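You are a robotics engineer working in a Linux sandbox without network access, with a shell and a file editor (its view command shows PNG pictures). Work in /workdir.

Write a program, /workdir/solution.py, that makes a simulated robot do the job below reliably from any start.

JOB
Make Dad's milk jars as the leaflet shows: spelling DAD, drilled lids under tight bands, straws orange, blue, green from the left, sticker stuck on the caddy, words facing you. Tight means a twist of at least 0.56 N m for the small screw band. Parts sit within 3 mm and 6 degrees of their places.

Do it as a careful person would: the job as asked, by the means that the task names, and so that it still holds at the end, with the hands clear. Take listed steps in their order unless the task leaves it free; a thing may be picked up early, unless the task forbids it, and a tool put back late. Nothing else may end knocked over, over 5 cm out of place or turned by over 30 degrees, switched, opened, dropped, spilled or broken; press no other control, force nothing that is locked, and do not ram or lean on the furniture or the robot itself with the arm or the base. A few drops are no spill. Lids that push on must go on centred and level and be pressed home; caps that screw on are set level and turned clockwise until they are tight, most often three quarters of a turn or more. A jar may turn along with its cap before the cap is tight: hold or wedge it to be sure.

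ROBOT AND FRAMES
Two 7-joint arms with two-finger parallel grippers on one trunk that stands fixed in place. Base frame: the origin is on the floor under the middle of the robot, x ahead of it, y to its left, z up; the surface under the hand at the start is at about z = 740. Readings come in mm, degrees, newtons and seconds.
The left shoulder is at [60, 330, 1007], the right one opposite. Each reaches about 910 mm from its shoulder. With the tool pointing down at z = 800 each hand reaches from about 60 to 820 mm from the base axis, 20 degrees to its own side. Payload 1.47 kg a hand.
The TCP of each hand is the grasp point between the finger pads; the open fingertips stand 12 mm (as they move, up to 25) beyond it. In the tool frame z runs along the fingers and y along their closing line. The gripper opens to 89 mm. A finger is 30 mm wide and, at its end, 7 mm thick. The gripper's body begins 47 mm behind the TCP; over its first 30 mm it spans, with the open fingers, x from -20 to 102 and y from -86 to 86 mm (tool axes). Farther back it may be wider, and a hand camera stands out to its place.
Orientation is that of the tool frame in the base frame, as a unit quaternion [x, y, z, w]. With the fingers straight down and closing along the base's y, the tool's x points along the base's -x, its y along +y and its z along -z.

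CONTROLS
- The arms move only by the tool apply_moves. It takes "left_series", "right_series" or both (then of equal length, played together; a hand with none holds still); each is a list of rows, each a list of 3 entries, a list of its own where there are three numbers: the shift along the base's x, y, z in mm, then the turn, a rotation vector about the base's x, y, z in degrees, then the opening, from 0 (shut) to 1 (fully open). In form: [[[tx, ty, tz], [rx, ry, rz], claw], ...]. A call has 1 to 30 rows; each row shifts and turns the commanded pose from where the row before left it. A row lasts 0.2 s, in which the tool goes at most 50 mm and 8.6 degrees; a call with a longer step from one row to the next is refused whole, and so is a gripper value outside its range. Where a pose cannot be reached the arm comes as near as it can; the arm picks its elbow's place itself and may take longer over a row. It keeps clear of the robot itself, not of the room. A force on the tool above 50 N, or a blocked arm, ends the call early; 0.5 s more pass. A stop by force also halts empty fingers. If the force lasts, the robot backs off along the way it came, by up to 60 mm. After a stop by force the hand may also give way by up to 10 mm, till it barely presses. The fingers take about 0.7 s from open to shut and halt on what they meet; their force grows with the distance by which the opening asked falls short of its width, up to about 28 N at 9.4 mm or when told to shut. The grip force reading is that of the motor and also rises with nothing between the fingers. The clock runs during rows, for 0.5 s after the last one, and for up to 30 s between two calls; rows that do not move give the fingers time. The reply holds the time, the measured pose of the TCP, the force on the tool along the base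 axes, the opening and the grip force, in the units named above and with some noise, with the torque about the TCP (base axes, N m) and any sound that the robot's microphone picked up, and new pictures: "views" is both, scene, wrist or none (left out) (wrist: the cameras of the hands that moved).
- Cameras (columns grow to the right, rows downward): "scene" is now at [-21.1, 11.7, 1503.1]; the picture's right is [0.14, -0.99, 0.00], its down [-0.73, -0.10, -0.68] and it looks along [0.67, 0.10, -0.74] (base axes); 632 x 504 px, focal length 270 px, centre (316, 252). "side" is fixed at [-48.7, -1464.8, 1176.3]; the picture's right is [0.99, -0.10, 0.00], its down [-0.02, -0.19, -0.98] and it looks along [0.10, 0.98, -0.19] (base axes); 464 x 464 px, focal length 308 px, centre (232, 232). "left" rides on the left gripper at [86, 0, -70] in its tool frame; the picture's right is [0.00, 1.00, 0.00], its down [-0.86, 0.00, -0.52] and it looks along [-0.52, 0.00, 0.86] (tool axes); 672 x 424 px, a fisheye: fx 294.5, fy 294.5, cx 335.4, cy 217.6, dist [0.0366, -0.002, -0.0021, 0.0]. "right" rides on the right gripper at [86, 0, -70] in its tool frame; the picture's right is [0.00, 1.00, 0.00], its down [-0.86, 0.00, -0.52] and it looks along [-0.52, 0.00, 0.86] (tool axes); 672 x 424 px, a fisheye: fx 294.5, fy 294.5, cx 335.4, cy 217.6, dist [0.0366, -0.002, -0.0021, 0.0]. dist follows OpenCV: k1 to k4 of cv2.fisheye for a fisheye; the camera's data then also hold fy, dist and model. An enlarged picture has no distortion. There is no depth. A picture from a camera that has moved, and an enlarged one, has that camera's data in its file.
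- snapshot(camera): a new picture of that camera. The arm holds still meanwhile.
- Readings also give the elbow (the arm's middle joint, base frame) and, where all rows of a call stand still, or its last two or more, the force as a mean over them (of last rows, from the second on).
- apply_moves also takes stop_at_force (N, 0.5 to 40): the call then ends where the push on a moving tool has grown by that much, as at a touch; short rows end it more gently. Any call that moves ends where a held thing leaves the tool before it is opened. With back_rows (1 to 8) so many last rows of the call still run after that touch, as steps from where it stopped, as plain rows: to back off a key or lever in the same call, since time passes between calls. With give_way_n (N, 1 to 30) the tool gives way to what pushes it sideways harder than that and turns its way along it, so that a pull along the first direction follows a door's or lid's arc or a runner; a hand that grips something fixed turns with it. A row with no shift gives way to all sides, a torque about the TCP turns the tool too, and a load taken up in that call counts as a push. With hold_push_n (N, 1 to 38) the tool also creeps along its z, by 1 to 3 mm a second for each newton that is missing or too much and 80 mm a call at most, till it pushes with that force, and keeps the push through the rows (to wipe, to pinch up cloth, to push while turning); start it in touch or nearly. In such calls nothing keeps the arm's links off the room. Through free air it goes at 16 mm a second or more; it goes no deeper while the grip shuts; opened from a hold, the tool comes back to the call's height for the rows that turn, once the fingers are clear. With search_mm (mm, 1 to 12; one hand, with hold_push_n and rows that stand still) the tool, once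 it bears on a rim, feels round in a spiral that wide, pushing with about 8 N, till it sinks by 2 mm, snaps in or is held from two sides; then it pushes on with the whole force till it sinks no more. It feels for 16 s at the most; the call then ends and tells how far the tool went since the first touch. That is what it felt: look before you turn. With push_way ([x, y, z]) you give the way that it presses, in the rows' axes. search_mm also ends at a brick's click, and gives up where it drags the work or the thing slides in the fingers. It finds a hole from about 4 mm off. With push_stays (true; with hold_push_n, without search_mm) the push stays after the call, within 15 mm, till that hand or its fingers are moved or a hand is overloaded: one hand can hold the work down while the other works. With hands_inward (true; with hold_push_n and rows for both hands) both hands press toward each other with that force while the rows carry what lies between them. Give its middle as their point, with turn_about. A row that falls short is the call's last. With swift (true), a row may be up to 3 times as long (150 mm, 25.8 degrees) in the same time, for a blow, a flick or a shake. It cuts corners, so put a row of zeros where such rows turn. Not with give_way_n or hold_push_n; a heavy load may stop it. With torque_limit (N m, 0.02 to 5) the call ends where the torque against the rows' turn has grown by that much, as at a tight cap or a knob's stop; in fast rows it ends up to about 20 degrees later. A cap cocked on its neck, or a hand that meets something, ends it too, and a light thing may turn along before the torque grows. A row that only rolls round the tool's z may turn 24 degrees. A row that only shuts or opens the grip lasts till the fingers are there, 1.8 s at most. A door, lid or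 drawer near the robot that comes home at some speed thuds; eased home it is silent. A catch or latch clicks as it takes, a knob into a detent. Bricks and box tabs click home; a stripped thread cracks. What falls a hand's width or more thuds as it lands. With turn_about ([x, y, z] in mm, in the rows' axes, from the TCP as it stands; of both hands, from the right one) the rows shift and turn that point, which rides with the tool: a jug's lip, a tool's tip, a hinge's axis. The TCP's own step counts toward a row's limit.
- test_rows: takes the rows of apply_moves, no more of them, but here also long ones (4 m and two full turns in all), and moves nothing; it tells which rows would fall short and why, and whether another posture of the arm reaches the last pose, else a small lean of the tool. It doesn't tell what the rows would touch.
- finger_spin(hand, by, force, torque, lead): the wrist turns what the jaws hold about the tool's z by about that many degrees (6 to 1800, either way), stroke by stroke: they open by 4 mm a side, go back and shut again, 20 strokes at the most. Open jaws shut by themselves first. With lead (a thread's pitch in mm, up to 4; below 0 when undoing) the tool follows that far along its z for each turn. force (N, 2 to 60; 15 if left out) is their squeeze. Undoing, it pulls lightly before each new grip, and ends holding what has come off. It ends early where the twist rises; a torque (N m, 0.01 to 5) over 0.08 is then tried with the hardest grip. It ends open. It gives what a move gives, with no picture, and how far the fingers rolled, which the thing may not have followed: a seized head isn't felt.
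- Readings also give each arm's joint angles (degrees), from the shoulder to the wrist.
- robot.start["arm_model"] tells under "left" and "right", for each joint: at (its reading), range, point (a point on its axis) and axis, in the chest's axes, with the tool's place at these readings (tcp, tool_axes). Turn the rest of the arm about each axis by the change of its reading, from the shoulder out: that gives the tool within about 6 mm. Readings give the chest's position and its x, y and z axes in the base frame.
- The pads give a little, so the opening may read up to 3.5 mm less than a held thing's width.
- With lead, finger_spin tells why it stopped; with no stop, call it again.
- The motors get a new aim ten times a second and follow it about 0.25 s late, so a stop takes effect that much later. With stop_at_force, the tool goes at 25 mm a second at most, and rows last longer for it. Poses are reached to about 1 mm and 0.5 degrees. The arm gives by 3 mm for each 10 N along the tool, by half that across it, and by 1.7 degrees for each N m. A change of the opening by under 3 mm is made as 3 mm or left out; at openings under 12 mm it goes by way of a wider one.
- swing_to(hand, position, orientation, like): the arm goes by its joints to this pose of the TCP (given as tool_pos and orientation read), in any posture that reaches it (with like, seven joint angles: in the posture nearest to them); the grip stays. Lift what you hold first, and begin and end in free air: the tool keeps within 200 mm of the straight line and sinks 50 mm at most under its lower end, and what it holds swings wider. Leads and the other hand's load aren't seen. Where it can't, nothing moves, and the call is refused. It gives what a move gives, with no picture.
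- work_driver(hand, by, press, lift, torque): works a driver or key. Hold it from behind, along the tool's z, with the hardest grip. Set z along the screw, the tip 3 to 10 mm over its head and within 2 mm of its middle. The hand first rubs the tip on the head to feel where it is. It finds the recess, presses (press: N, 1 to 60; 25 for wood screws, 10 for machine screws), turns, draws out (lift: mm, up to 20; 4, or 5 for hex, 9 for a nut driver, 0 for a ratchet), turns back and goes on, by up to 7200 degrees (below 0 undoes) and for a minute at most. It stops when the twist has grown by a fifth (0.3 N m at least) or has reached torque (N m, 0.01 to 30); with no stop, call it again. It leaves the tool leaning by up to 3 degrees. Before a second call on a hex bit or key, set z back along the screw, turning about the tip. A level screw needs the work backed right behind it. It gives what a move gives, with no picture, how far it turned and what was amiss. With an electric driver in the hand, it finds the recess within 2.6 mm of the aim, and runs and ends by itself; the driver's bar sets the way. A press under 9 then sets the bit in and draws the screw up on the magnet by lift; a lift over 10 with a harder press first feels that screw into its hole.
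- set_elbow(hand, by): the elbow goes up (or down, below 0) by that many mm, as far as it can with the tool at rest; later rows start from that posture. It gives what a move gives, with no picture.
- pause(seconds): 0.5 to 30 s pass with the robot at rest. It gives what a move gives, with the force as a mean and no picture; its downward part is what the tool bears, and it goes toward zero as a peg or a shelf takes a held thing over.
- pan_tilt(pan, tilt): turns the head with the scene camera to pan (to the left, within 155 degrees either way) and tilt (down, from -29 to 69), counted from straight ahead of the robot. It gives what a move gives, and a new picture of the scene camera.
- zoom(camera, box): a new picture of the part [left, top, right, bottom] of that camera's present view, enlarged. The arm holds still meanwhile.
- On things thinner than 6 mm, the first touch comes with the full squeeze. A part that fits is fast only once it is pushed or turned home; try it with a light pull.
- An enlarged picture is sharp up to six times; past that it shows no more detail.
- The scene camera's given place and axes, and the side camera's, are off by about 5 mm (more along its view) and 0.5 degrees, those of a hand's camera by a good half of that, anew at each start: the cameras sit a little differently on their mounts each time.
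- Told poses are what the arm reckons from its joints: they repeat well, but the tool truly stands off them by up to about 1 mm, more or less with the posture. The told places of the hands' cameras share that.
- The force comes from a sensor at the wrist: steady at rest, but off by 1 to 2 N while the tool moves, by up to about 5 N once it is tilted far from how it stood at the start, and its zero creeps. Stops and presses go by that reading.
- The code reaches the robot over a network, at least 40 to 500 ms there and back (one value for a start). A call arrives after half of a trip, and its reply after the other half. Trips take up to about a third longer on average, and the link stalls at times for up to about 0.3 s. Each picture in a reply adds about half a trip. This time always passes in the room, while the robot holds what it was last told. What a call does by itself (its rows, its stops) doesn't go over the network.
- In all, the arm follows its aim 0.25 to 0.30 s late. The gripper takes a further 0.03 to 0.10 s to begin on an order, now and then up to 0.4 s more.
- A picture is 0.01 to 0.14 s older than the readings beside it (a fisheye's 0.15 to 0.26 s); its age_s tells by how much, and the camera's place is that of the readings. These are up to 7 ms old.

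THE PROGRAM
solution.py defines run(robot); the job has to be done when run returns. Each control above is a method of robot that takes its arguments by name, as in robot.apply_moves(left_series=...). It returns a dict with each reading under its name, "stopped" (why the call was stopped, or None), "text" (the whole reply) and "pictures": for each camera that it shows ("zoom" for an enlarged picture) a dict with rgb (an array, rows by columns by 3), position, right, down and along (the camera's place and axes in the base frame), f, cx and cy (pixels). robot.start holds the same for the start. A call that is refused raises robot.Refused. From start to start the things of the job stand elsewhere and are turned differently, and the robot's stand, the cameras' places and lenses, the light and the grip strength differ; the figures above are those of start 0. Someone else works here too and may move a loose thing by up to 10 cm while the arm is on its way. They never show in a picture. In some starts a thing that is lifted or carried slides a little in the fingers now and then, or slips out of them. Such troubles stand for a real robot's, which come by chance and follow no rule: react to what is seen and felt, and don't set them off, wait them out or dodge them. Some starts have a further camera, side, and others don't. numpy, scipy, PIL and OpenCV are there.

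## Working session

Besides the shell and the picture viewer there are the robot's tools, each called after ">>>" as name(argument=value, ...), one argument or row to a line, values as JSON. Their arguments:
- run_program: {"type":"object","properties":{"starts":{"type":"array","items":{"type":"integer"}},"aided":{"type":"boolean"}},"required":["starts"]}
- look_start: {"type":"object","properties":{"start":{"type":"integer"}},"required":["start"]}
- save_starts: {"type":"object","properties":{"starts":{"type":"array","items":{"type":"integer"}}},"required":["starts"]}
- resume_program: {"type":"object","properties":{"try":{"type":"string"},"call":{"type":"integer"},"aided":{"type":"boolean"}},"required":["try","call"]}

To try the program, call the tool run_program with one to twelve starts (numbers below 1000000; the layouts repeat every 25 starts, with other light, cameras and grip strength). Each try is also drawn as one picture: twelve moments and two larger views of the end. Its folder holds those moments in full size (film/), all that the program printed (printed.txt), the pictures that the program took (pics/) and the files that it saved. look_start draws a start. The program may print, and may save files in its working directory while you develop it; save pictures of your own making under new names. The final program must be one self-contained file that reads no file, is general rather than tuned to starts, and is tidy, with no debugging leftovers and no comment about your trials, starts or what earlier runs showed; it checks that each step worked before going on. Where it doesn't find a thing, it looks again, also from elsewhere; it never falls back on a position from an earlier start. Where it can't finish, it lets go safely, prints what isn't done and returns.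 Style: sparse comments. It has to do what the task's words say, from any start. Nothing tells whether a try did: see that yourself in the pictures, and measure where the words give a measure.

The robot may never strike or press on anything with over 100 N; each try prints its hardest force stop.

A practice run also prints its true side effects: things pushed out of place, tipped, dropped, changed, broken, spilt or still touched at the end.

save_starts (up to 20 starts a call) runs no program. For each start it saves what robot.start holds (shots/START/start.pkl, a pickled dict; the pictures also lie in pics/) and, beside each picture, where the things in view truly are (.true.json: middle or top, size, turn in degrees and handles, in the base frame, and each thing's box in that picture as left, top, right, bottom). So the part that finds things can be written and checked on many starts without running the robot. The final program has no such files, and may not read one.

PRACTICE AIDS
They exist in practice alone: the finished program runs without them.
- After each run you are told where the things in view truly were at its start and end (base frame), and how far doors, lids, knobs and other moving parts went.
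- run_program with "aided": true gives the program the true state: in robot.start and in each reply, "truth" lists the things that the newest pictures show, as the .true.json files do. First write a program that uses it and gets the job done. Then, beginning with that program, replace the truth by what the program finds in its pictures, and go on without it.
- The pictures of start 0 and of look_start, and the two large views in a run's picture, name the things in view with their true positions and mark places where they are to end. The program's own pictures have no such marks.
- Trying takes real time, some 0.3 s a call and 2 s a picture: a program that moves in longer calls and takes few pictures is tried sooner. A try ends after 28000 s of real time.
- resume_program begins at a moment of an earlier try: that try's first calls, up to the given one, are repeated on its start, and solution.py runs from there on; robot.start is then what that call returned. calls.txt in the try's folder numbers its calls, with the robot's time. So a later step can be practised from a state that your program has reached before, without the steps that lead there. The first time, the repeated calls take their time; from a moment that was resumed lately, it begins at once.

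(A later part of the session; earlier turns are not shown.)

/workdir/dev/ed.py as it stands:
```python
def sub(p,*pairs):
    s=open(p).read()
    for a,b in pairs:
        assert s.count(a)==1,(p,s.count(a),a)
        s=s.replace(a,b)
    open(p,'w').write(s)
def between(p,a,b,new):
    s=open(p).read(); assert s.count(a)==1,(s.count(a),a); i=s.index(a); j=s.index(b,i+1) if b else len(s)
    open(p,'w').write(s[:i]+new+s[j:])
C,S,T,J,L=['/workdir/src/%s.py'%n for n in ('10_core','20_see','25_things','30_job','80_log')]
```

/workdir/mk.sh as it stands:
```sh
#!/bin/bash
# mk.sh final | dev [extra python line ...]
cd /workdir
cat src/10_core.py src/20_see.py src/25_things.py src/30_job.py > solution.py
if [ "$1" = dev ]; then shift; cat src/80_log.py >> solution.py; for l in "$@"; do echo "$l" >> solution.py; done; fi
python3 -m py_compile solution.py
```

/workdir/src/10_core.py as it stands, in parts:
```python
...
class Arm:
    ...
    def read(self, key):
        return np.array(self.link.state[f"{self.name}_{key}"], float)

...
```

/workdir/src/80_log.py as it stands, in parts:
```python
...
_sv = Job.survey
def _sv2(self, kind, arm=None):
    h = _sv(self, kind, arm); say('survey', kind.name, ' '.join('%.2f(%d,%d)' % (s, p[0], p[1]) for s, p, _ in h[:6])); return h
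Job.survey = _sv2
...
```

>>> run_program(
  starts=[67,68,72,119,123,124,128,131,135,136,141,145],
  aided=true,
)

```text
start 67: the program crashed; ended at 72 s after 40 calls; force stops 0; side effects: none; picture: runs/049_start67/film.png
truly, at the start (base frame, mm): oak jar caddy middle [617.0, 48.0, 757.0], turned 178.0 degrees; small mason jar middle [583.0, 317.0, 793.0], turned -84.0 degrees; small drilled lid middle [660.0, -185.0, 759.0], turned -90.0 degrees; striped straw middle [749.0, 315.0, 825.0], turned -84.0 degrees; small mason jar middle [608.0, 227.0, 793.0], turned -84.0 degrees; small drilled lid middle [660.0, -277.0, 759.0], turned -90.0 degrees; striped straw middle [736.0, 435.0, 825.0], turned -84.0 degrees; small mason jar middle [545.0, 418.0, 793.0], turned 103.0 degrees; small drilled lid middle [660.0, -369.0, 759.0], turned -90.0 degrees; striped straw middle [743.0, 375.0, 825.0], turned -84.0 degrees; speech bubble sticker middle [570.0, -261.0, 786.0], turned -90.0 degrees; small screw band middle [747.0, -185.0, 753.0], turned -90.0 degrees; small screw band middle [747.0, -369.0, 753.0], turned -90.0 degrees; small screw band middle [747.0, -277.0, 753.0], turned -90.0 degrees; jar tray middle [642.0, 324.0, 760.0], turned -84.0 degrees
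truly, at the end (base frame, mm): oak jar caddy middle [428.0, -4.0, 757.0], turned -90.0 degrees; small mason jar middle [583.0, 317.0, 793.0], turned -84.0 degrees; small drilled lid middle [660.0, -185.0, 759.0], turned -90.0 degrees; striped straw middle [749.0, 315.0, 825.0], turned -84.0 degrees; small mason jar middle [608.0, 227.0, 793.0], turned -84.0 degrees; small drilled lid middle [660.0, -277.0, 759.0], turned -90.0 degrees; striped straw middle [736.0, 435.0, 825.0], turned -84.0 degrees; small mason jar middle [545.0, 418.0, 793.0], turned 103.0 degrees; small drilled lid middle [660.0, -369.0, 759.0], turned -90.0 degrees; striped straw middle [743.0, 375.0, 825.0], turned -84.0 degrees; speech bubble sticker middle [570.0, -261.0, 786.0], turned -90.0 degrees; small screw band middle [747.0, -185.0, 753.0], turned -90.0 degrees; small screw band middle [747.0, -369.0, 753.0], turned -90.0 degrees; small screw band middle [747.0, -277.0, 753.0], turned -90.0 degrees
Traceback (most recent call last):
  File "solution.py", line 1511, in run
    if not job.attempt(*steps[0]): break
           ~~~~~~~~~~~^^^^^^^^^^^
  File "solution.py", line 828, in attempt
    step()
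    ~~~~^^
  File "solution.py", line 1042, in lay_sticker
    self.peel_sticker()
    ~~~~~~~~~~~~~~~~~^^
  File "solution.py", line 1001, in peel_sticker
    pos, rot = self.find(right, STICKER, examine)
               ~~~~~~~~~^^^^^^^^^^^^^^^^^^^^^^^^^
  File "solution.py", line 916, in find
    hits = [hit for hit in self.survey(kind, *eye) if not self.placed(kind, hit[1])]
                           ~~~~~~~~~~~^^^^^^^^^^^^
TypeError: _sv2() takes from 2 to 3 positional arguments but 4 were given

start 68: the program crashed; ended at 66 s after 41 calls; force stops 0; side effects: none; picture: runs/049_start68/film.png
truly, at the start (base frame, mm): oak jar caddy middle [545.0, 2.0, 757.0], turned 88.0 degrees; small mason jar middle [588.0, 309.0, 793.0], turned -89.0 degrees; small drilled lid middle [660.0, -185.0, 759.0], turned -90.0 degrees; striped straw middle [753.0, 291.0, 825.0], turned -89.0 degrees; small mason jar middle [604.0, 216.0, 793.0], turned -89.0 degrees; small drilled lid middle [660.0, -277.0, 759.0], turned -90.0 degrees; striped straw middle [752.0, 411.0, 825.0], turned -89.0 degrees; small mason jar middle [597.0, 402.0, 793.0], turned -89.0 degrees; small drilled lid middle [660.0, -369.0, 759.0], turned -90.0 degrees; striped straw middle [753.0, 351.0, 825.0], turned -89.0 degrees; speech bubble sticker middle [570.0, -261.0, 786.0], turned -90.0 degrees; small screw band middle [747.0, -185.0, 753.0], turned -90.0 degrees; small screw band middle [747.0, -369.0, 753.0], turned -90.0 degrees; small screw band middle [747.0, -277.0, 753.0], turned -90.0 degrees; jar tray middle [648.0, 310.0, 760.0], turned -89.0 degrees; lid tray middle [655.0, -280.0, 763.0], turned -90.0 degrees
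truly, at the end (base frame, mm): oak jar caddy middle [429.0, -4.0, 757.0], turned -90.0 degrees; small mason jar middle [588.0, 309.0, 793.0], turned -89.0 degrees; small drilled lid middle [660.0, -185.0, 759.0], turned -90.0 degrees; striped straw middle [753.0, 291.0, 825.0], turned -89.0 degrees; small mason jar middle [604.0, 216.0, 793.0], turned -89.0 degrees; small drilled lid middle [660.0, -277.0, 759.0], turned -90.0 degrees; striped straw middle [752.0, 411.0, 825.0], turned -89.0 degrees; small mason jar middle [597.0, 402.0, 793.0], turned -89.0 degrees; small drilled lid middle [660.0, -369.0, 759.0], turned -90.0 degrees; striped straw middle [753.0, 351.0, 825.0], turned -89.0 degrees; speech bubble sticker middle [570.0, -261.0, 786.0], turned -90.0 degrees; small screw band middle [747.0, -185.0, 753.0], turned -90.0 degrees; small screw band middle [747.0, -369.0, 753.0], turned -90.0 degrees; small screw band middle [747.0, -277.0, 753.0], turned -90.0 degrees
Traceback (most recent call last):
  File "solution.py", line 1511, in run
    if not job.attempt(*steps[0]): break
           ~~~~~~~~~~~^^^^^^^^^^^
  File "solution.py", line 828, in attempt
    step()
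    ~~~~^^
  File "solution.py", line 1042, in lay_sticker
    self.peel_sticker()
    ~~~~~~~~~~~~~~~~~^^
  File "solution.py", line 1001, in peel_sticker
    pos, rot = self.find(right, STICKER, examine)
               ~~~~~~~~~^^^^^^^^^^^^^^^^^^^^^^^^^
  File "solution.py", line 916, in find
    hits = [hit for hit in self.survey(kind, *eye) if not self.placed(kind, hit[1])]
                           ~~~~~~~~~~~^^^^^^^^^^^^
TypeError: _sv2() takes from 2 to 3 positional arguments but 4 were given

start 72: the program crashed; ended at 62 s after 40 calls; force stops 0; side effects: none; picture: runs/049_start72/film.png
truly, at the start (base frame, mm): oak jar caddy middle [658.0, 38.0, 757.0], turned 162.0 degrees; small mason jar middle [595.0, 320.0, 793.0], turned -90.0 degrees; small drilled lid middle [660.0, -185.0, 759.0], turned -90.0 degrees; striped straw middle [760.0, 300.0, 825.0], turned -90.0 degrees; small mason jar middle [610.0, 227.0, 793.0], turned -90.0 degrees; small drilled lid middle [660.0, -277.0, 759.0], turned -90.0 degrees; striped straw middle [760.0, 420.0, 825.0], turned -90.0 degrees; small mason jar middle [586.0, 432.0, 793.0], turned -124.0 degrees; small drilled lid middle [660.0, -369.0, 759.0], turned -90.0 degrees; striped straw middle [760.0, 360.0, 825.0], turned -90.0 degrees; speech bubble sticker middle [570.0, -260.0, 786.0], turned -90.0 degrees; small screw band middle [747.0, -185.0, 753.0], turned -90.0 degrees; small screw band middle [747.0, -369.0, 753.0], turned -90.0 degrees; small screw band middle [747.0, -277.0, 753.0], turned -90.0 degrees; lid tray middle [655.0, -280.0, 763.0], turned -90.0 degrees
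truly, at the end (base frame, mm): oak jar caddy middle [427.0, -4.0, 757.0], turned -90.0 degrees; small mason jar middle [595.0, 320.0, 793.0], turned -90.0 degrees; small drilled lid middle [660.0, -185.0, 759.0], turned -90.0 degrees; striped straw middle [760.0, 300.0, 825.0], turned -90.0 degrees; small mason jar middle [610.0, 227.0, 793.0], turned -90.0 degrees; small drilled lid middle [660.0, -277.0, 759.0], turned -90.0 degrees; striped straw middle [760.0, 420.0, 825.0], turned -90.0 degrees; small mason jar middle [586.0, 432.0, 793.0], turned -124.0 degrees; small drilled lid middle [660.0, -369.0, 759.0], turned -90.0 degrees; striped straw middle [760.0, 360.0, 825.0], turned -90.0 degrees; speech bubble sticker middle [570.0, -260.0, 786.0], turned -90.0 degrees; small screw band middle [747.0, -185.0, 753.0], turned -90.0 degrees; small screw band middle [747.0, -369.0, 753.0], turned -90.0 degrees; small screw band middle [747.0, -277.0, 753.0], turned -90.0 degrees
Traceback (most recent call last):
  File "solution.py", line 1511, in run
    if not job.attempt(*steps[0]): break
           ~~~~~~~~~~~^^^^^^^^^^^
  File "solution.py", line 828, in attempt
    step()
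    ~~~~^^
  File "solution.py", line 1042, in lay_sticker
    self.peel_sticker()
    ~~~~~~~~~~~~~~~~~^^
  File "solution.py", line 1001, in peel_sticker
    pos, rot = self.find(right, STICKER, examine)
               ~~~~~~~~~^^^^^^^^^^^^^^^^^^^^^^^^^
  File "solution.py", line 916, in find
    hits = [hit for hit in self.survey(kind, *eye) if not self.placed(kind, hit[1])]
                           ~~~~~~~~~~~^^^^^^^^^^^^
TypeError: _sv2() takes from 2 to 3 positional arguments but 4 were given

start 119: the program crashed; ended at 58 s after 40 calls; force stops 0; side effects: none; picture: runs/049_start119/film.png
truly, at the start (base frame, mm): oak jar caddy middle [603.0, -78.0, 757.0], turned -95.0 degrees; small mason jar middle [594.0, 214.0, 793.0], turned -89.0 degrees; small drilled lid middle [659.0, -279.0, 759.0], turned -92.0 degrees; striped straw middle [760.0, 196.0, 825.0], turned -89.0 degrees; small mason jar middle [611.0, 122.0, 793.0], turned -89.0 degrees; small drilled lid middle [655.0, -371.0, 759.0], turned -92.0 degrees; striped straw middle [759.0, 316.0, 825.0], turned -89.0 degrees; small mason jar middle [603.0, 307.0, 793.0], turned -89.0 degrees; small drilled lid middle [652.0, -462.0, 759.0], turned -92.0 degrees; striped straw middle [759.0, 256.0, 825.0], turned -89.0 degrees; speech bubble sticker middle [565.0, -351.0, 786.0], turned -92.0 degrees; small screw band middle [746.0, -282.0, 753.0], turned -92.0 degrees; small screw band middle [739.0, -466.0, 753.0], turned -92.0 degrees; small screw band middle [742.0, -374.0, 753.0], turned -92.0 degrees; jar tray middle [655.0, 215.0, 760.0], turned -89.0 degrees; lid tray middle [650.0, -373.0, 763.0], turned -92.0 degrees
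truly, at the end (base frame, mm): oak jar caddy middle [427.0, -7.0, 757.0], turned -90.0 degrees; small mason jar middle [594.0, 214.0, 793.0], turned -89.0 degrees; small drilled lid middle [659.0, -279.0, 759.0], turned -92.0 degrees; striped straw middle [760.0, 196.0, 825.0], turned -89.0 degrees; small mason jar middle [611.0, 122.0, 793.0], turned -89.0 degrees; small drilled lid middle [655.0, -371.0, 759.0], turned -92.0 degrees; striped straw middle [759.0, 316.0, 825.0], turned -89.0 degrees; small mason jar middle [603.0, 307.0, 793.0], turned -89.0 degrees; small drilled lid middle [652.0, -462.0, 759.0], turned -92.0 degrees; striped straw middle [759.0, 256.0, 825.0], turned -89.0 degrees; speech bubble sticker middle [565.0, -351.0, 786.0], turned -92.0 degrees; small screw band middle [746.0, -282.0, 753.0], turned -92.0 degrees; small screw band middle [739.0, -466.0, 753.0], turned -92.0 degrees; small screw band middle [742.0, -374.0, 753.0], turned -92.0 degrees; lid tray middle [650.0, -373.0, 763.0], turned -92.0 degrees
Traceback (most recent call last):
  File "solution.py", line 1511, in run
    if not job.attempt(*steps[0]): break
           ~~~~~~~~~~~^^^^^^^^^^^
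  File "solution.py", line 828, in attempt
    step()
    ~~~~^^
  File "solution.py", line 1042, in lay_sticker
    self.peel_sticker()
    ~~~~~~~~~~~~~~~~~^^
  File "solution.py", line 1001, in peel_sticker
    pos, rot = self.find(right, STICKER, examine)
               ~~~~~~~~~^^^^^^^^^^^^^^^^^^^^^^^^^
  File "solution.py", line 916, in find
    hits = [hit for hit in self.survey(kind, *eye) if not self.placed(kind, hit[1])]
                           ~~~~~~~~~~~^^^^^^^^^^^^
TypeError: _sv2() takes from 2 to 3 positional arguments but 4 were given

start 123: the program crashed; ended at 68 s after 40 calls; force stops 0; side effects: none; picture: runs/049_start123/film.png
truly, at the start (base frame, mm): oak jar caddy middle [585.0, 19.0, 757.0], turned -112.0 degrees; small mason jar middle [595.0, 320.0, 793.0], turned -90.0 degrees; small drilled lid middle [653.0, -197.0, 759.0], turned -90.0 degrees; striped straw middle [760.0, 300.0, 825.0], turned -90.0 degrees; small mason jar middle [610.0, 227.0, 793.0], turned -90.0 degrees; small drilled lid middle [652.0, -289.0, 759.0], turned -90.0 degrees; striped straw middle [760.0, 420.0, 825.0], turned -90.0 degrees; small mason jar middle [605.0, 413.0, 793.0], turned -90.0 degrees; small drilled lid middle [652.0, -381.0, 759.0], turned -90.0 degrees; striped straw middle [760.0, 360.0, 825.0], turned -90.0 degrees; speech bubble sticker middle [562.0, -272.0, 786.0], turned -90.0 degrees; small screw band middle [740.0, -197.0, 753.0], turned -90.0 degrees; small screw band middle [739.0, -381.0, 753.0], turned -90.0 degrees; small screw band middle [739.0, -289.0, 753.0], turned -90.0 degrees
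truly, at the end (base frame, mm): oak jar caddy middle [428.0, -5.0, 757.0], turned -90.0 degrees; small mason jar middle [595.0, 320.0, 793.0], turned -90.0 degrees; small drilled lid middle [653.0, -197.0, 759.0], turned -90.0 degrees; striped straw middle [760.0, 300.0, 825.0], turned -90.0 degrees; small mason jar middle [610.0, 227.0, 793.0], turned -90.0 degrees; small drilled lid middle [652.0, -289.0, 759.0], turned -90.0 degrees; striped straw middle [760.0, 420.0, 825.0], turned -90.0 degrees; small mason jar middle [605.0, 413.0, 793.0], turned -90.0 degrees; small drilled lid middle [652.0, -381.0, 759.0], turned -90.0 degrees; striped straw middle [760.0, 360.0, 825.0], turned -90.0 degrees; speech bubble sticker middle [562.0, -272.0, 786.0], turned -90.0 degrees; small screw band middle [740.0, -197.0, 753.0], turned -90.0 degrees; small screw band middle [739.0, -381.0, 753.0], turned -90.0 degrees; small screw band middle [739.0, -289.0, 753.0], turned -90.0 degrees
Traceback (most recent call last):
  File "solution.py", line 1511, in run
    if not job.attempt(*steps[0]): break
           ~~~~~~~~~~~^^^^^^^^^^^
  File "solution.py", line 828, in attempt
    step()
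    ~~~~^^
  File "solution.py", line 1042, in lay_sticker
    self.peel_sticker()
    ~~~~~~~~~~~~~~~~~^^
  File "solution.py", line 1001, in peel_sticker
    pos, rot = self.find(right, STICKER, examine)
               ~~~~~~~~~^^^^^^^^^^^^^^^^^^^^^^^^^
  File "solution.py", line 916, in find
    hits = [hit for hit in self.survey(kind, *eye) if not self.placed(kind, hit[1])]
                           ~~~~~~~~~~~^^^^^^^^^^^^
TypeError: _sv2() takes from 2 to 3 positional arguments but 4 were given

start 124: the program crashed; ended at 60 s after 40 calls; force stops 0; side effects: none; picture: runs/049_start124/film.png
truly, at the start (base frame, mm): oak jar caddy middle [649.0, 14.0, 757.0], turned 175.0 degrees; small mason jar middle [588.0, 327.0, 793.0], turned -91.0 degrees; small drilled lid middle [654.0, -185.0, 759.0], turned -96.0 degrees; striped straw middle [753.0, 304.0, 825.0], turned -91.0 degrees; small mason jar middle [601.0, 234.0, 793.0], turned -91.0 degrees; small drilled lid middle [644.0, -276.0, 759.0], turned -96.0 degrees; striped straw middle [756.0, 424.0, 825.0], turned -91.0 degrees; small mason jar middle [548.0, 441.0, 793.0], turned -62.0 degrees; small drilled lid middle [635.0, -368.0, 759.0], turned -96.0 degrees; striped straw middle [754.0, 364.0, 825.0], turned -91.0 degrees; speech bubble sticker middle [556.0, -251.0, 786.0], turned -96.0 degrees; small screw band middle [740.0, -194.0, 753.0], turned -96.0 degrees; small screw band middle [721.0, -377.0, 753.0], turned -96.0 degrees; small screw band middle [731.0, -285.0, 753.0], turned -96.0 degrees; lid tray middle [639.0, -279.0, 763.0], turned -96.0 degrees; jar tray middle [649.0, 326.0, 760.0], turned -91.0 degrees
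truly, at the end (base frame, mm): oak jar caddy middle [428.0, -3.0, 757.0], turned -90.0 degrees; small mason jar middle [588.0, 327.0, 793.0], turned -91.0 degrees; small drilled lid middle [654.0, -185.0, 759.0], turned -96.0 degrees; striped straw middle [753.0, 304.0, 825.0], turned -91.0 degrees; small mason jar middle [601.0, 234.0, 793.0], turned -91.0 degrees; small drilled lid middle [644.0, -276.0, 759.0], turned -96.0 degrees; striped straw middle [756.0, 424.0, 825.0], turned -91.0 degrees; small mason jar middle [548.0, 441.0, 793.0], turned -62.0 degrees; small drilled lid middle [635.0, -368.0, 759.0], turned -96.0 degrees; striped straw middle [754.0, 364.0, 825.0], turned -91.0 degrees; speech bubble sticker middle [556.0, -251.0, 786.0], turned -96.0 degrees; small screw band middle [740.0, -194.0, 753.0], turned -96.0 degrees; small screw band middle [721.0, -377.0, 753.0], turned -96.0 degrees; small screw band middle [731.0, -285.0, 753.0], turned -96.0 degrees
Traceback (most recent call last):
  File "solution.py", line 1511, in run
    if not job.attempt(*steps[0]): break
           ~~~~~~~~~~~^^^^^^^^^^^
  File "solution.py", line 828, in attempt
    step()
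    ~~~~^^
  File "solution.py", line 1042, in lay_sticker
    self.peel_sticker()
    ~~~~~~~~~~~~~~~~~^^
  File "solution.py", line 1001, in peel_sticker
    pos, rot = self.find(right, STICKER, examine)
               ~~~~~~~~~^^^^^^^^^^^^^^^^^^^^^^^^^
  File "solution.py", line 916, in find
    hits = [hit for hit in self.survey(kind, *eye) if not self.placed(kind, hit[1])]
                           ~~~~~~~~~~~^^^^^^^^^^^^
TypeError: _sv2() takes from 2 to 3 positional arguments but 4 were given

start 128: the program crashed; ended at 64 s after 40 calls; force stops 0; side effects: none; picture: runs/049_start128/film.png
truly, at the start (base frame, mm): oak jar caddy middle [576.0, 12.0, 757.0], turned 32.0 degrees; small mason jar middle [592.0, 321.0, 793.0], turned -88.0 degrees; small drilled lid middle [660.0, -185.0, 759.0], turned -90.0 degrees; striped straw middle [757.0, 306.0, 825.0], turned -88.0 degrees; small mason jar middle [609.0, 228.0, 793.0], turned -88.0 degrees; small drilled lid middle [660.0, -277.0, 759.0], turned -90.0 degrees; striped straw middle [754.0, 426.0, 825.0], turned -88.0 degrees; small mason jar middle [599.0, 414.0, 793.0], turned -88.0 degrees; small drilled lid middle [660.0, -369.0, 759.0], turned -90.0 degrees; striped straw middle [755.0, 366.0, 825.0], turned -88.0 degrees; speech bubble sticker middle [570.0, -261.0, 786.0], turned -90.0 degrees; small screw band middle [747.0, -185.0, 753.0], turned -90.0 degrees; small screw band middle [747.0, -369.0, 753.0], turned -90.0 degrees; small screw band middle [747.0, -277.0, 753.0], turned -90.0 degrees; jar tray middle [652.0, 323.0, 760.0], turned -88.0 degrees
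truly, at the end (base frame, mm): oak jar caddy middle [428.0, -4.0, 757.0], turned -90.0 degrees; small mason jar middle [592.0, 321.0, 793.0], turned -88.0 degrees; small drilled lid middle [660.0, -185.0, 759.0], turned -90.0 degrees; striped straw middle [757.0, 306.0, 825.0], turned -88.0 degrees; small mason jar middle [609.0, 228.0, 793.0], turned -88.0 degrees; small drilled lid middle [660.0, -277.0, 759.0], turned -90.0 degrees; striped straw middle [754.0, 426.0, 825.0], turned -88.0 degrees; small mason jar middle [599.0, 414.0, 793.0], turned -88.0 degrees; small drilled lid middle [660.0, -369.0, 759.0], turned -90.0 degrees; striped straw middle [755.0, 366.0, 825.0], turned -88.0 degrees; speech bubble sticker middle [570.0, -261.0, 786.0], turned -90.0 degrees; small screw band middle [747.0, -185.0, 753.0], turned -90.0 degrees; small screw band middle [747.0, -369.0, 753.0], turned -90.0 degrees; small screw band middle [747.0, -277.0, 753.0], turned -90.0 degrees
Traceback (most recent call last):
  File "solution.py", line 1511, in run
    if not job.attempt(*steps[0]): break
           ~~~~~~~~~~~^^^^^^^^^^^
  File "solution.py", line 828, in attempt
    step()
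    ~~~~^^
  File "solution.py", line 1042, in lay_sticker
    self.peel_sticker()
    ~~~~~~~~~~~~~~~~~^^
  File "solution.py", line 1001, in peel_sticker
    pos, rot = self.find(right, STICKER, examine)
               ~~~~~~~~~^^^^^^^^^^^^^^^^^^^^^^^^^
  File "solution.py", line 916, in find
    hits = [hit for hit in self.survey(kind, *eye) if not self.placed(kind, hit[1])]
                           ~~~~~~~~~~~^^^^^^^^^^^^
TypeError: _sv2() takes from 2 to 3 positional arguments but 4 were given

start 131: the program crashed; ended at 60 s after 40 calls; force stops 0; side effects: none; picture: runs/049_start131/film.png
truly, at the start (base frame, mm): oak jar caddy middle [609.0, -78.0, 757.0], turned -85.0 degrees; small mason jar middle [595.0, 220.0, 793.0], turned -90.0 degrees; small drilled lid middle [656.0, -289.0, 759.0], turned -92.0 degrees; striped straw middle [760.0, 200.0, 825.0], turned -90.0 degrees; small mason jar middle [610.0, 127.0, 793.0], turned -90.0 degrees; small drilled lid middle [653.0, -380.0, 759.0], turned -92.0 degrees; striped straw middle [760.0, 320.0, 825.0], turned -90.0 degrees; small mason jar middle [577.0, 322.0, 793.0], turned 111.0 degrees; small drilled lid middle [650.0, -472.0, 759.0], turned -92.0 degrees; striped straw middle [760.0, 260.0, 825.0], turned -90.0 degrees; speech bubble sticker middle [563.0, -361.0, 786.0], turned -92.0 degrees; small screw band middle [743.0, -291.0, 753.0], turned -92.0 degrees; small screw band middle [737.0, -475.0, 753.0], turned -92.0 degrees; small screw band middle [740.0, -383.0, 753.0], turned -92.0 degrees; jar tray middle [655.0, 220.0, 760.0], turned -90.0 degrees
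truly, at the end (base frame, mm): oak jar caddy middle [428.0, -5.0, 757.0], turned -90.0 degrees; small mason jar middle [595.0, 220.0, 793.0], turned -90.0 degrees; small drilled lid middle [656.0, -289.0, 759.0], turned -92.0 degrees; striped straw middle [760.0, 200.0, 825.0], turned -90.0 degrees; small mason jar middle [610.0, 127.0, 793.0], turned -90.0 degrees; small drilled lid middle [653.0, -380.0, 759.0], turned -92.0 degrees; striped straw middle [760.0, 320.0, 825.0], turned -90.0 degrees; small mason jar middle [577.0, 322.0, 793.0], turned 111.0 degrees; small drilled lid middle [650.0, -472.0, 759.0], turned -92.0 degrees; striped straw middle [760.0, 260.0, 825.0], turned -90.0 degrees; speech bubble sticker middle [563.0, -361.0, 786.0], turned -92.0 degrees; small screw band middle [743.0, -291.0, 753.0], turned -92.0 degrees; small screw band middle [737.0, -475.0, 753.0], turned -92.0 degrees; small screw band middle [740.0, -383.0, 753.0], turned -92.0 degrees; lid tray middle [648.0, -383.0, 763.0], turned -92.0 degrees
Traceback (most recent call last):
  File "solution.py", line 1511, in run
    if not job.attempt(*steps[0]): break
           ~~~~~~~~~~~^^^^^^^^^^^
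  File "solution.py", line 828, in attempt
    step()
    ~~~~^^
  File "solution.py", line 1042, in lay_sticker
    self.peel_sticker()
    ~~~~~~~~~~~~~~~~~^^
  File "solution.py", line 1001, in peel_sticker
    pos, rot = self.find(right, STICKER, examine)
               ~~~~~~~~~^^^^^^^^^^^^^^^^^^^^^^^^^
  File "solution.py", line 916, in find
    hits = [hit for hit in self.survey(kind, *eye) if not self.placed(kind, hit[1])]
                           ~~~~~~~~~~~^^^^^^^^^^^^
TypeError: _sv2() takes from 2 to 3 positional arguments but 4 were given

start 135: the program crashed; ended at 64 s after 40 calls; force stops 0; side effects: none; picture: runs/049_start135/film.png
truly, at the start (base frame, mm): oak jar caddy middle [579.0, 67.0, 757.0], turned 25.0 degrees; small mason jar middle [592.0, 362.0, 793.0], turned -91.0 degrees; small drilled lid middle [660.0, -135.0, 759.0], turned -90.0 degrees; striped straw middle [756.0, 338.0, 825.0], turned -91.0 degrees; small mason jar middle [605.0, 268.0, 793.0], turned -91.0 degrees; small drilled lid middle [660.0, -227.0, 759.0], turned -90.0 degrees; striped straw middle [759.0, 457.0, 825.0], turned -91.0 degrees; small mason jar middle [584.0, 454.0, 793.0], turned 79.0 degrees; small drilled lid middle [660.0, -319.0, 759.0], turned -90.0 degrees; striped straw middle [758.0, 398.0, 825.0], turned -91.0 degrees; speech bubble sticker middle [570.0, -211.0, 786.0], turned -90.0 degrees; small screw band middle [747.0, -135.0, 753.0], turned -90.0 degrees; small screw band middle [747.0, -319.0, 753.0], turned -90.0 degrees; small screw band middle [747.0, -227.0, 753.0], turned -90.0 degrees; jar tray middle [652.0, 360.0, 760.0], turned -91.0 degrees; lid tray middle [655.0, -230.0, 763.0], turned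 -90.0 degrees
truly, at the end (base frame, mm): oak jar caddy middle [427.0, -7.0, 757.0], turned -90.0 degrees; small mason jar middle [592.0, 362.0, 793.0], turned -91.0 degrees; small drilled lid middle [660.0, -135.0, 759.0], turned -90.0 degrees; striped straw middle [756.0, 338.0, 825.0], turned -91.0 degrees; small mason jar middle [605.0, 268.0, 793.0], turned -91.0 degrees; small drilled lid middle [660.0, -227.0, 759.0], turned -90.0 degrees; striped straw middle [759.0, 457.0, 825.0], turned -91.0 degrees; small mason jar middle [584.0, 454.0, 793.0], turned 79.0 degrees; small drilled lid middle [660.0, -319.0, 759.0], turned -90.0 degrees; striped straw middle [758.0, 398.0, 825.0], turned -91.0 degrees; speech bubble sticker middle [570.0, -211.0, 786.0], turned -90.0 degrees; small screw band middle [747.0, -135.0, 753.0], turned -90.0 degrees; small screw band middle [747.0, -319.0, 753.0], turned -90.0 degrees; small screw band middle [747.0, -227.0, 753.0], turned -90.0 degrees
Traceback (most recent call last):
  File "solution.py", line 1511, in run
    if not job.attempt(*steps[0]): break
           ~~~~~~~~~~~^^^^^^^^^^^
  File "solution.py", line 828, in attempt
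    step()
    ~~~~^^
  File "solution.py", line 1042, in lay_sticker
    self.peel_sticker()
    ~~~~~~~~~~~~~~~~~^^
  File "solution.py", line 1001, in peel_sticker
    pos, rot = self.find(right, STICKER, examine)
               ~~~~~~~~~^^^^^^^^^^^^^^^^^^^^^^^^^
  File "solution.py", line 916, in find
    hits = [hit for hit in self.survey(kind, *eye) if not self.placed(kind, hit[1])]
                           ~~~~~~~~~~~^^^^^^^^^^^^
TypeError: _sv2() takes from 2 to 3 positional arguments but 4 were given

start 136: the program crashed; ended at 60 s after 40 calls; force stops 0; side effects: none; picture: runs/049_start136/film.png
truly, at the start (base frame, mm): oak jar caddy middle [559.0, 34.0, 757.0], turned -169.0 degrees; small mason jar middle [595.0, 320.0, 793.0], turned -90.0 degrees; small drilled lid middle [662.0, -179.0, 759.0], turned -90.0 degrees; striped straw middle [760.0, 300.0, 825.0], turned -90.0 degrees; small mason jar middle [610.0, 227.0, 793.0], turned -90.0 degrees; small drilled lid middle [662.0, -271.0, 759.0], turned -90.0 degrees; striped straw middle [760.0, 420.0, 825.0], turned -90.0 degrees; small mason jar middle [572.0, 497.0, 787.0], turned -1.0 degrees; small drilled lid middle [661.0, -363.0, 759.0], turned -90.0 degrees; striped straw middle [760.0, 360.0, 825.0], turned -90.0 degrees; speech bubble sticker middle [571.0, -254.0, 786.0], turned -90.0 degrees; small screw band middle [749.0, -179.0, 753.0], turned -90.0 degrees; small screw band middle [748.0, -363.0, 753.0], turned -90.0 degrees; small screw band middle [749.0, -271.0, 753.0], turned -90.0 degrees; jar tray middle [655.0, 320.0, 760.0], turned -90.0 degrees
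truly, at the end (base frame, mm): oak jar caddy middle [427.0, -6.0, 757.0], turned -90.0 degrees; small mason jar middle [595.0, 320.0, 793.0], turned -90.0 degrees; small drilled lid middle [662.0, -179.0, 759.0], turned -90.0 degrees; striped straw middle [760.0, 300.0, 825.0], turned -90.0 degrees; small mason jar middle [610.0, 227.0, 793.0], turned -90.0 degrees; small drilled lid middle [662.0, -271.0, 759.0], turned -90.0 degrees; striped straw middle [760.0, 420.0, 825.0], turned -90.0 degrees; small mason jar middle [572.0, 497.0, 787.0], turned -1.0 degrees; small drilled lid middle [661.0, -363.0, 759.0], turned -90.0 degrees; striped straw middle [760.0, 360.0, 825.0], turned -90.0 degrees; speech bubble sticker middle [571.0, -254.0, 786.0], turned -90.0 degrees; small screw band middle [749.0, -179.0, 753.0], turned -90.0 degrees; small screw band middle [748.0, -363.0, 753.0], turned -90.0 degrees; small screw band middle [749.0, -271.0, 753.0], turned -90.0 degrees
Traceback (most recent call last):
  File "solution.py", line 1511, in run
    if not job.attempt(*steps[0]): break
           ~~~~~~~~~~~^^^^^^^^^^^
  File "solution.py", line 828, in attempt
    step()
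    ~~~~^^
  File "solution.py", line 1042, in lay_sticker
    self.peel_sticker()
    ~~~~~~~~~~~~~~~~~^^
  File "solution.py", line 1001, in peel_sticker
    pos, rot = self.find(right, STICKER, examine)
               ~~~~~~~~~^^^^^^^^^^^^^^^^^^^^^^^^^
  File "solution.py", line 916, in find
    hits = [hit for hit in self.survey(kind, *eye) if not self.placed(kind, hit[1])]
                           ~~~~~~~~~~~^^^^^^^^^^^^
TypeError: _sv2() takes from 2 to 3 positional arguments but 4 were given

start 141: the program crashed; ended at 62 s after 40 calls; force stops 0; side effects: none; picture: runs/049_start141/film.png
truly, at the start (base frame, mm): oak jar caddy middle [635.0, 38.0, 757.0], turned -7.0 degrees; small mason jar middle [595.0, 320.0, 793.0], turned -90.0 degrees; small drilled lid middle [660.0, -185.0, 759.0], turned -90.0 degrees; striped straw middle [760.0, 300.0, 825.0], turned -90.0 degrees; small mason jar middle [610.0, 227.0, 793.0], turned -90.0 degrees; small drilled lid middle [660.0, -277.0, 759.0], turned -90.0 degrees; striped straw middle [760.0, 420.0, 825.0], turned -90.0 degrees; small mason jar middle [548.0, 404.0, 793.0], turned 137.0 degrees; small drilled lid middle [660.0, -369.0, 759.0], turned -90.0 degrees; striped straw middle [760.0, 360.0, 825.0], turned -90.0 degrees; speech bubble sticker middle [570.0, -260.0, 786.0], turned -90.0 degrees; small screw band middle [747.0, -185.0, 753.0], turned -90.0 degrees; small screw band middle [747.0, -369.0, 753.0], turned -90.0 degrees; small screw band middle [747.0, -277.0, 753.0], turned -90.0 degrees; lid tray middle [655.0, -280.0, 763.0], turned -90.0 degrees
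truly, at the end (base frame, mm): oak jar caddy middle [428.0, -5.0, 757.0], turned -90.0 degrees; small mason jar middle [595.0, 320.0, 793.0], turned -90.0 degrees; small drilled lid middle [660.0, -185.0, 759.0], turned -90.0 degrees; striped straw middle [760.0, 300.0, 825.0], turned -90.0 degrees; small mason jar middle [610.0, 227.0, 793.0], turned -90.0 degrees; small drilled lid middle [660.0, -277.0, 759.0], turned -90.0 degrees; striped straw middle [760.0, 420.0, 825.0], turned -90.0 degrees; small mason jar middle [548.0, 404.0, 793.0], turned 137.0 degrees; small drilled lid middle [660.0, -369.0, 759.0], turned -90.0 degrees; striped straw middle [760.0, 360.0, 825.0], turned -90.0 degrees; speech bubble sticker middle [570.0, -260.0, 786.0], turned -90.0 degrees; small screw band middle [747.0, -185.0, 753.0], turned -90.0 degrees; small screw band middle [747.0, -369.0, 753.0], turned -90.0 degrees; small screw band middle [747.0, -277.0, 753.0], turned -90.0 degrees
Traceback (most recent call last):
  File "solution.py", line 1511, in run
    if not job.attempt(*steps[0]): break
           ~~~~~~~~~~~^^^^^^^^^^^
  File "solution.py", line 828, in attempt
    step()
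    ~~~~^^
  File "solution.py", line 1042, in lay_sticker
    self.peel_sticker()
    ~~~~~~~~~~~~~~~~~^^
  File "solution.py", line 1001, in peel_sticker
    pos, rot = self.find(right, STICKER, examine)
               ~~~~~~~~~^^^^^^^^^^^^^^^^^^^^^^^^^
  File "solution.py", line 916, in find
    hits = [hit for hit in self.survey(kind, *eye) if not self.placed(kind, hit[1])]
                           ~~~~~~~~~~~^^^^^^^^^^^^
TypeError: _sv2() takes from 2 to 3 positional arguments but 4 were given

start 145: the program crashed; ended at 115 s after 60 calls; force stops 0; side effects: none; picture: runs/049_start145/film.png
truly, at the start (base frame, mm): oak jar caddy middle [549.0, 56.0, 757.0], turned 24.0 degrees; small mason jar middle [581.0, 349.0, 793.0], turned -92.0 degrees; small drilled lid middle [660.0, -135.0, 759.0], turned -90.0 degrees; striped straw middle [746.0, 325.0, 825.0], turned -92.0 degrees; small mason jar middle [594.0, 256.0, 793.0], turned -92.0 degrees; small drilled lid middle [660.0, -227.0, 759.0], turned -90.0 degrees; striped straw middle [749.0, 445.0, 825.0], turned -92.0 degrees; small mason jar middle [594.0, 442.0, 793.0], turned -92.0 degrees; small drilled lid middle [660.0, -319.0, 759.0], turned -90.0 degrees; striped straw middle [747.0, 385.0, 825.0], turned -92.0 degrees; speech bubble sticker middle [570.0, -210.0, 786.0], turned -90.0 degrees; small screw band middle [747.0, -135.0, 753.0], turned -90.0 degrees; small screw band middle [747.0, -319.0, 753.0], turned -90.0 degrees; small screw band middle [747.0, -227.0, 753.0], turned -90.0 degrees; lid tray middle [655.0, -230.0, 763.0], turned -90.0 degrees; jar tray middle [641.0, 348.0, 760.0], turned -92.0 degrees
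truly, at the end (base frame, mm): oak jar caddy middle [428.0, -4.0, 757.0], turned -90.0 degrees; small mason jar middle [581.0, 349.0, 793.0], turned -92.0 degrees; small drilled lid middle [660.0, -135.0, 759.0], turned -90.0 degrees; striped straw middle [746.0, 325.0, 825.0], turned -92.0 degrees; small mason jar middle [594.0, 256.0, 793.0], turned -92.0 degrees; small drilled lid middle [660.0, -227.0, 759.0], turned -90.0 degrees; striped straw middle [749.0, 445.0, 825.0], turned -92.0 degrees; small mason jar middle [594.0, 442.0, 793.0], turned -92.0 degrees; small drilled lid middle [660.0, -319.0, 759.0], turned -90.0 degrees; striped straw middle [747.0, 385.0, 825.0], turned -92.0 degrees; speech bubble sticker middle [570.0, -210.0, 786.0], turned -90.0 degrees; small screw band middle [747.0, -135.0, 753.0], turned -90.0 degrees; small screw band middle [747.0, -319.0, 753.0], turned -90.0 degrees; small screw band middle [747.0, -227.0, 753.0], turned -90.0 degrees
turning the caddy to the front: the left hand was stopped: stopped in row 5 (left hand): the held thing left the tool; the commanded pose is now the measured one
Traceback (most recent call last):
  File "solution.py", line 1511, in run
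    if not job.attempt(*steps[0]): break
           ~~~~~~~~~~~^^^^^^^^^^^
  File "solution.py", line 828, in attempt
    step()
    ~~~~^^
  File "solution.py", line 1042, in lay_sticker
    self.peel_sticker()
    ~~~~~~~~~~~~~~~~~^^
  File "solution.py", line 1001, in peel_sticker
    pos, rot = self.find(right, STICKER, examine)
               ~~~~~~~~~^^^^^^^^^^^^^^^^^^^^^^^^^
  File "solution.py", line 916, in find
    hits = [hit for hit in self.survey(kind, *eye) if not self.placed(kind, hit[1])]
                           ~~~~~~~~~~~^^^^^^^^^^^^
TypeError: _sv2() takes from 2 to 3 positional arguments but 4 were given
```

```bash
cd /workdir && python3 - <<'E'
exec(open('/workdir/dev/ed.py').read())
sub(L,('''def _sv2(self, kind, arm=None):
    h = _sv(self, kind, arm);''','''def _sv2(self, kind, *eye):
    h = _sv(self, kind, *eye);'''))
E
./mk.sh dev "$(cat dev/inj.py)"; grep -E "^#(2[4-9]|3[0-9]) " runs/049_start145/moves.txt | cut -c1-260 | grep -v "pause\|zoom"; grep -E "caddy 0" runs/049_start145/say.txt | cut -c1-200; grep -h "left the tool" runs/0[0-4]*/printed.txt | sort | uniq -c | cut -c1-200
```

```text
#26 48.3 place_caddy apply_moves l n4 d[ -25.79  -15.85 -107.4 ] r[-0.11 -0.02 -0.13] g84.0  -> [563.2, 24.2, 819.6] F [-0.1, 0.5, 0.2] T [-0.07, 0.0, 0.01] g 84.0 j [33 32 -2 98  1 50 54] 
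#29 54.1 place_caddy apply_moves l n13 d[  0.    0.  -42.1] r[0. 0. 0.] g84.0 {'stop_at_force': 6} -> [563.9, 24.4, 778.5] F [0.1, 0.2, -0.3] T [-0.03, 0.03, 0.01] g 84.0 j [32 36 -2 99  2 45 54] 
#30 56.3 place_caddy apply_moves l n1 d[0. 0. 0.] r[0. 0. 0.] g0.0  -> [563.7, 25.1, 778.9] F [0.0, 2.2, 0.9] T [0.34, 0.21, 0.05] g 64.1 j [33 36 -2 99  1 45 54] 
#31 58.0 place_caddy apply_moves l n3 d[ 0.  0. 20.] r[0. 0. 0.] g0.0  -> [563.6, 24.5, 798.1] F [0.0, 0.3, -5.4] T [-0.18, -0.06, 0.01] g 64.1 j [32 34 -2 99  2 47 54] 
#32 60.1 place_caddy apply_moves l n9 d[-169.5    0.     0. ] r[0. 0. 0.] g0.0  -> [469.1, 24.5, 798.3] F [-0.7, 0.2, 0.8] T [-0.04, 0.04, 0.0] g 0.0 j [ 37  21  -1 119   1  39  60] stopped in row 5 (left hand): the held thing left the tool; the commanded pose
#33 61.7 let_go apply_moves r n3 d[ 0.  0. 15.] r[0. 0. 0.] g60.0  -> [300.1, -500.1, 1016.0] F [0.0, 0.0, 0.0] T [0.0, -0.01, -0.01] g 59.9 j [-36 -37   0 141   0  75  54] 
#34 63.1 let_go swing_to r  {'hand': 'right', 'position': [300.0, -500.0, 1000.0]} -> [300.1, -499.8, 1000.2] F [-0.2, 0.0, 0.4] T [0.0, -0.03, -0.01] g 59.9 j [-36 -37   0 144   0  73  54] 
#35 64.7 let_go apply_moves l n3 d[ 0.  0. 15.] r[0. 0. 0.] g0.0  -> [469.2, 24.8, 813.4] F [0.1, 0.2, -0.2] T [-0.03, 0.02, 0.0] g 0.0 j [ 37  20  -1 119   1  41  60] 
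#36 66.7 let_go apply_moves l n5 d[  0.    0.  121.7] r[0. 0. 0.] g0.0  -> [468.8, 25.1, 935.7] F [-0.3, 0.0, -0.2] T [0.0, -0.02, 0.0] g 0.0 j [ 37   9   0 112   0  59  61] 
#37 70.1 let_go swing_to l  {'hand': 'left', 'position': [300.0, 500.0, 1000.0]} -> [301.0, 500.0, 1000.0] F [0.4, 0.3, -0.2] T [-0.04, 0.05, 0.0] g 0.0 j [-36 -36   0 143   0  73  55] 
#20 50s survey caddy 0.80(548,59) 0.63(527,109) 0.57(616,91) 0.56(483,32) 0.52(660,-138) 0.50(545,-188)
#25 64s place_caddy.measure_caddy.see caddy 0.88 [549.72  55.38 773.65] yaw 114.1 tilt 0.0 true [549.0, 56.0] yaw 24 tilt 0 z [740.0, 774.0]
#28 70s place_caddy.confirm_caddy.confirm.see caddy 0.80 [548.67  55.59 773.16] yaw 114.0 tilt 0.0 true [549.0, 56.0] yaw 24 tilt 0 z [740.0, 774.0]
#40 105s survey caddy 0.81(533,56) 0.63(510,103) 0.59(598,88) 0.56(465,29) 0.52(660,-138) 0.51(545,-188)
#45 118s place_caddy.measure_caddy.see caddy 0.88 [532.75  52.49 773.64] yaw 114.4 tilt 0.0 true [532.0, 54.0] yaw 24 tilt 0 z [740.0, 774.0]
#48 122s place_caddy.confirm_caddy.confirm.see caddy 0.80 [531.91  53.1  773.12] yaw 114.2 tilt 0.0 true [532.0, 54.0] yaw 24 tilt 0 z [740.0, 774.0]
#59 158s place_caddy.measure_caddy.see caddy 0.84 [426.94  -5.72 773.73] yaw 0.1 tilt 0.0 true [428.0, -4.0] yaw -90 tilt 0 z [740.0, 774.0]
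      1    #15 apply_moves stopped: stopped in row 1 (left hand): the held thing left the tool; the commanded pose is now the measured one
      1    #20 apply_moves stopped: stopped in row 1 (left hand): the held thing left the tool; the commanded pose is now the measured one
      1 <run_path>.Trouble: the left hand was stopped: stopped in row 1 (left hand): the held thing left the tool; the commanded pose is now the measured one
      1 turning the caddy to the front: the left hand was stopped: stopped in row 5 (left hand): the held thing left the tool; the commanded pose is now the measured one
```

```bash
cd /workdir && cat > dev/lint.py <<'E'
import ast,builtins,symtable,sys,re
src=open('/workdir/solution.py').read()
top=symtable.symtable(src,'s','exec');G={s.get_name() for s in top.get_symbols() if s.is_assigned() or s.is_imported() or s.is_namespace()}
used=set()
def walk(t):
    for s in t.get_symbols():
        n=s.get_name()
        if s.is_referenced() and (s.is_global() or t is top):
            used.add(n)
            if n not in G and not hasattr(builtins,n): print('undefined',n,t.get_name())
        if t is not top and t.get_type()=='function' and s.is_local() and not s.is_referenced() and not s.is_parameter() and n!='_' and not any(n in c.get_identifiers() for c in t.get_children()): print('unused local',n,t.get_name())
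    for c in t.get_children(): walk(c)
walk(top);print('unused globals',sorted(G-used-{'run'}))
tree=ast.parse(src);defs={n.name for n in ast.walk(tree) if isinstance(n,ast.FunctionDef)}
st={n.attr for n in ast.walk(tree) if isinstance(n,ast.Attribute) and isinstance(n.ctx,ast.Store)}
ld={n.attr for n in ast.walk(tree) if isinstance(n,ast.Attribute) and isinstance(n.ctx,ast.Load)}
own={n.attr for n in ast.walk(tree) if isinstance(n,ast.Attribute) and isinstance(n.value,ast.Name) and n.value.id in('self','arm','left','right','jar','band','lid','job','held','kind')}
print('unknown attrs',sorted(own-defs-st));print('unread attrs',sorted(st-ld));print('uncalled',sorted(defs-ld-used-{'run','__init__','__add__'}-{n.id for n in ast.walk(tree) if isinstance(n,ast.Name)}))
print('long lines',[(i+1,len(l)) for i,l in enumerate(src.split('\n')) if len(l)>125][:20])
E
./mk.sh final; python3 dev/lint.py; ./mk.sh dev "$(cat dev/inj.py)"
```

```text
unused local spot search
unused local score search
unused local around scan
unused local letter examine_jar
unused globals []
unknown attrs []
unread attrs []
uncalled []
long lines []
```

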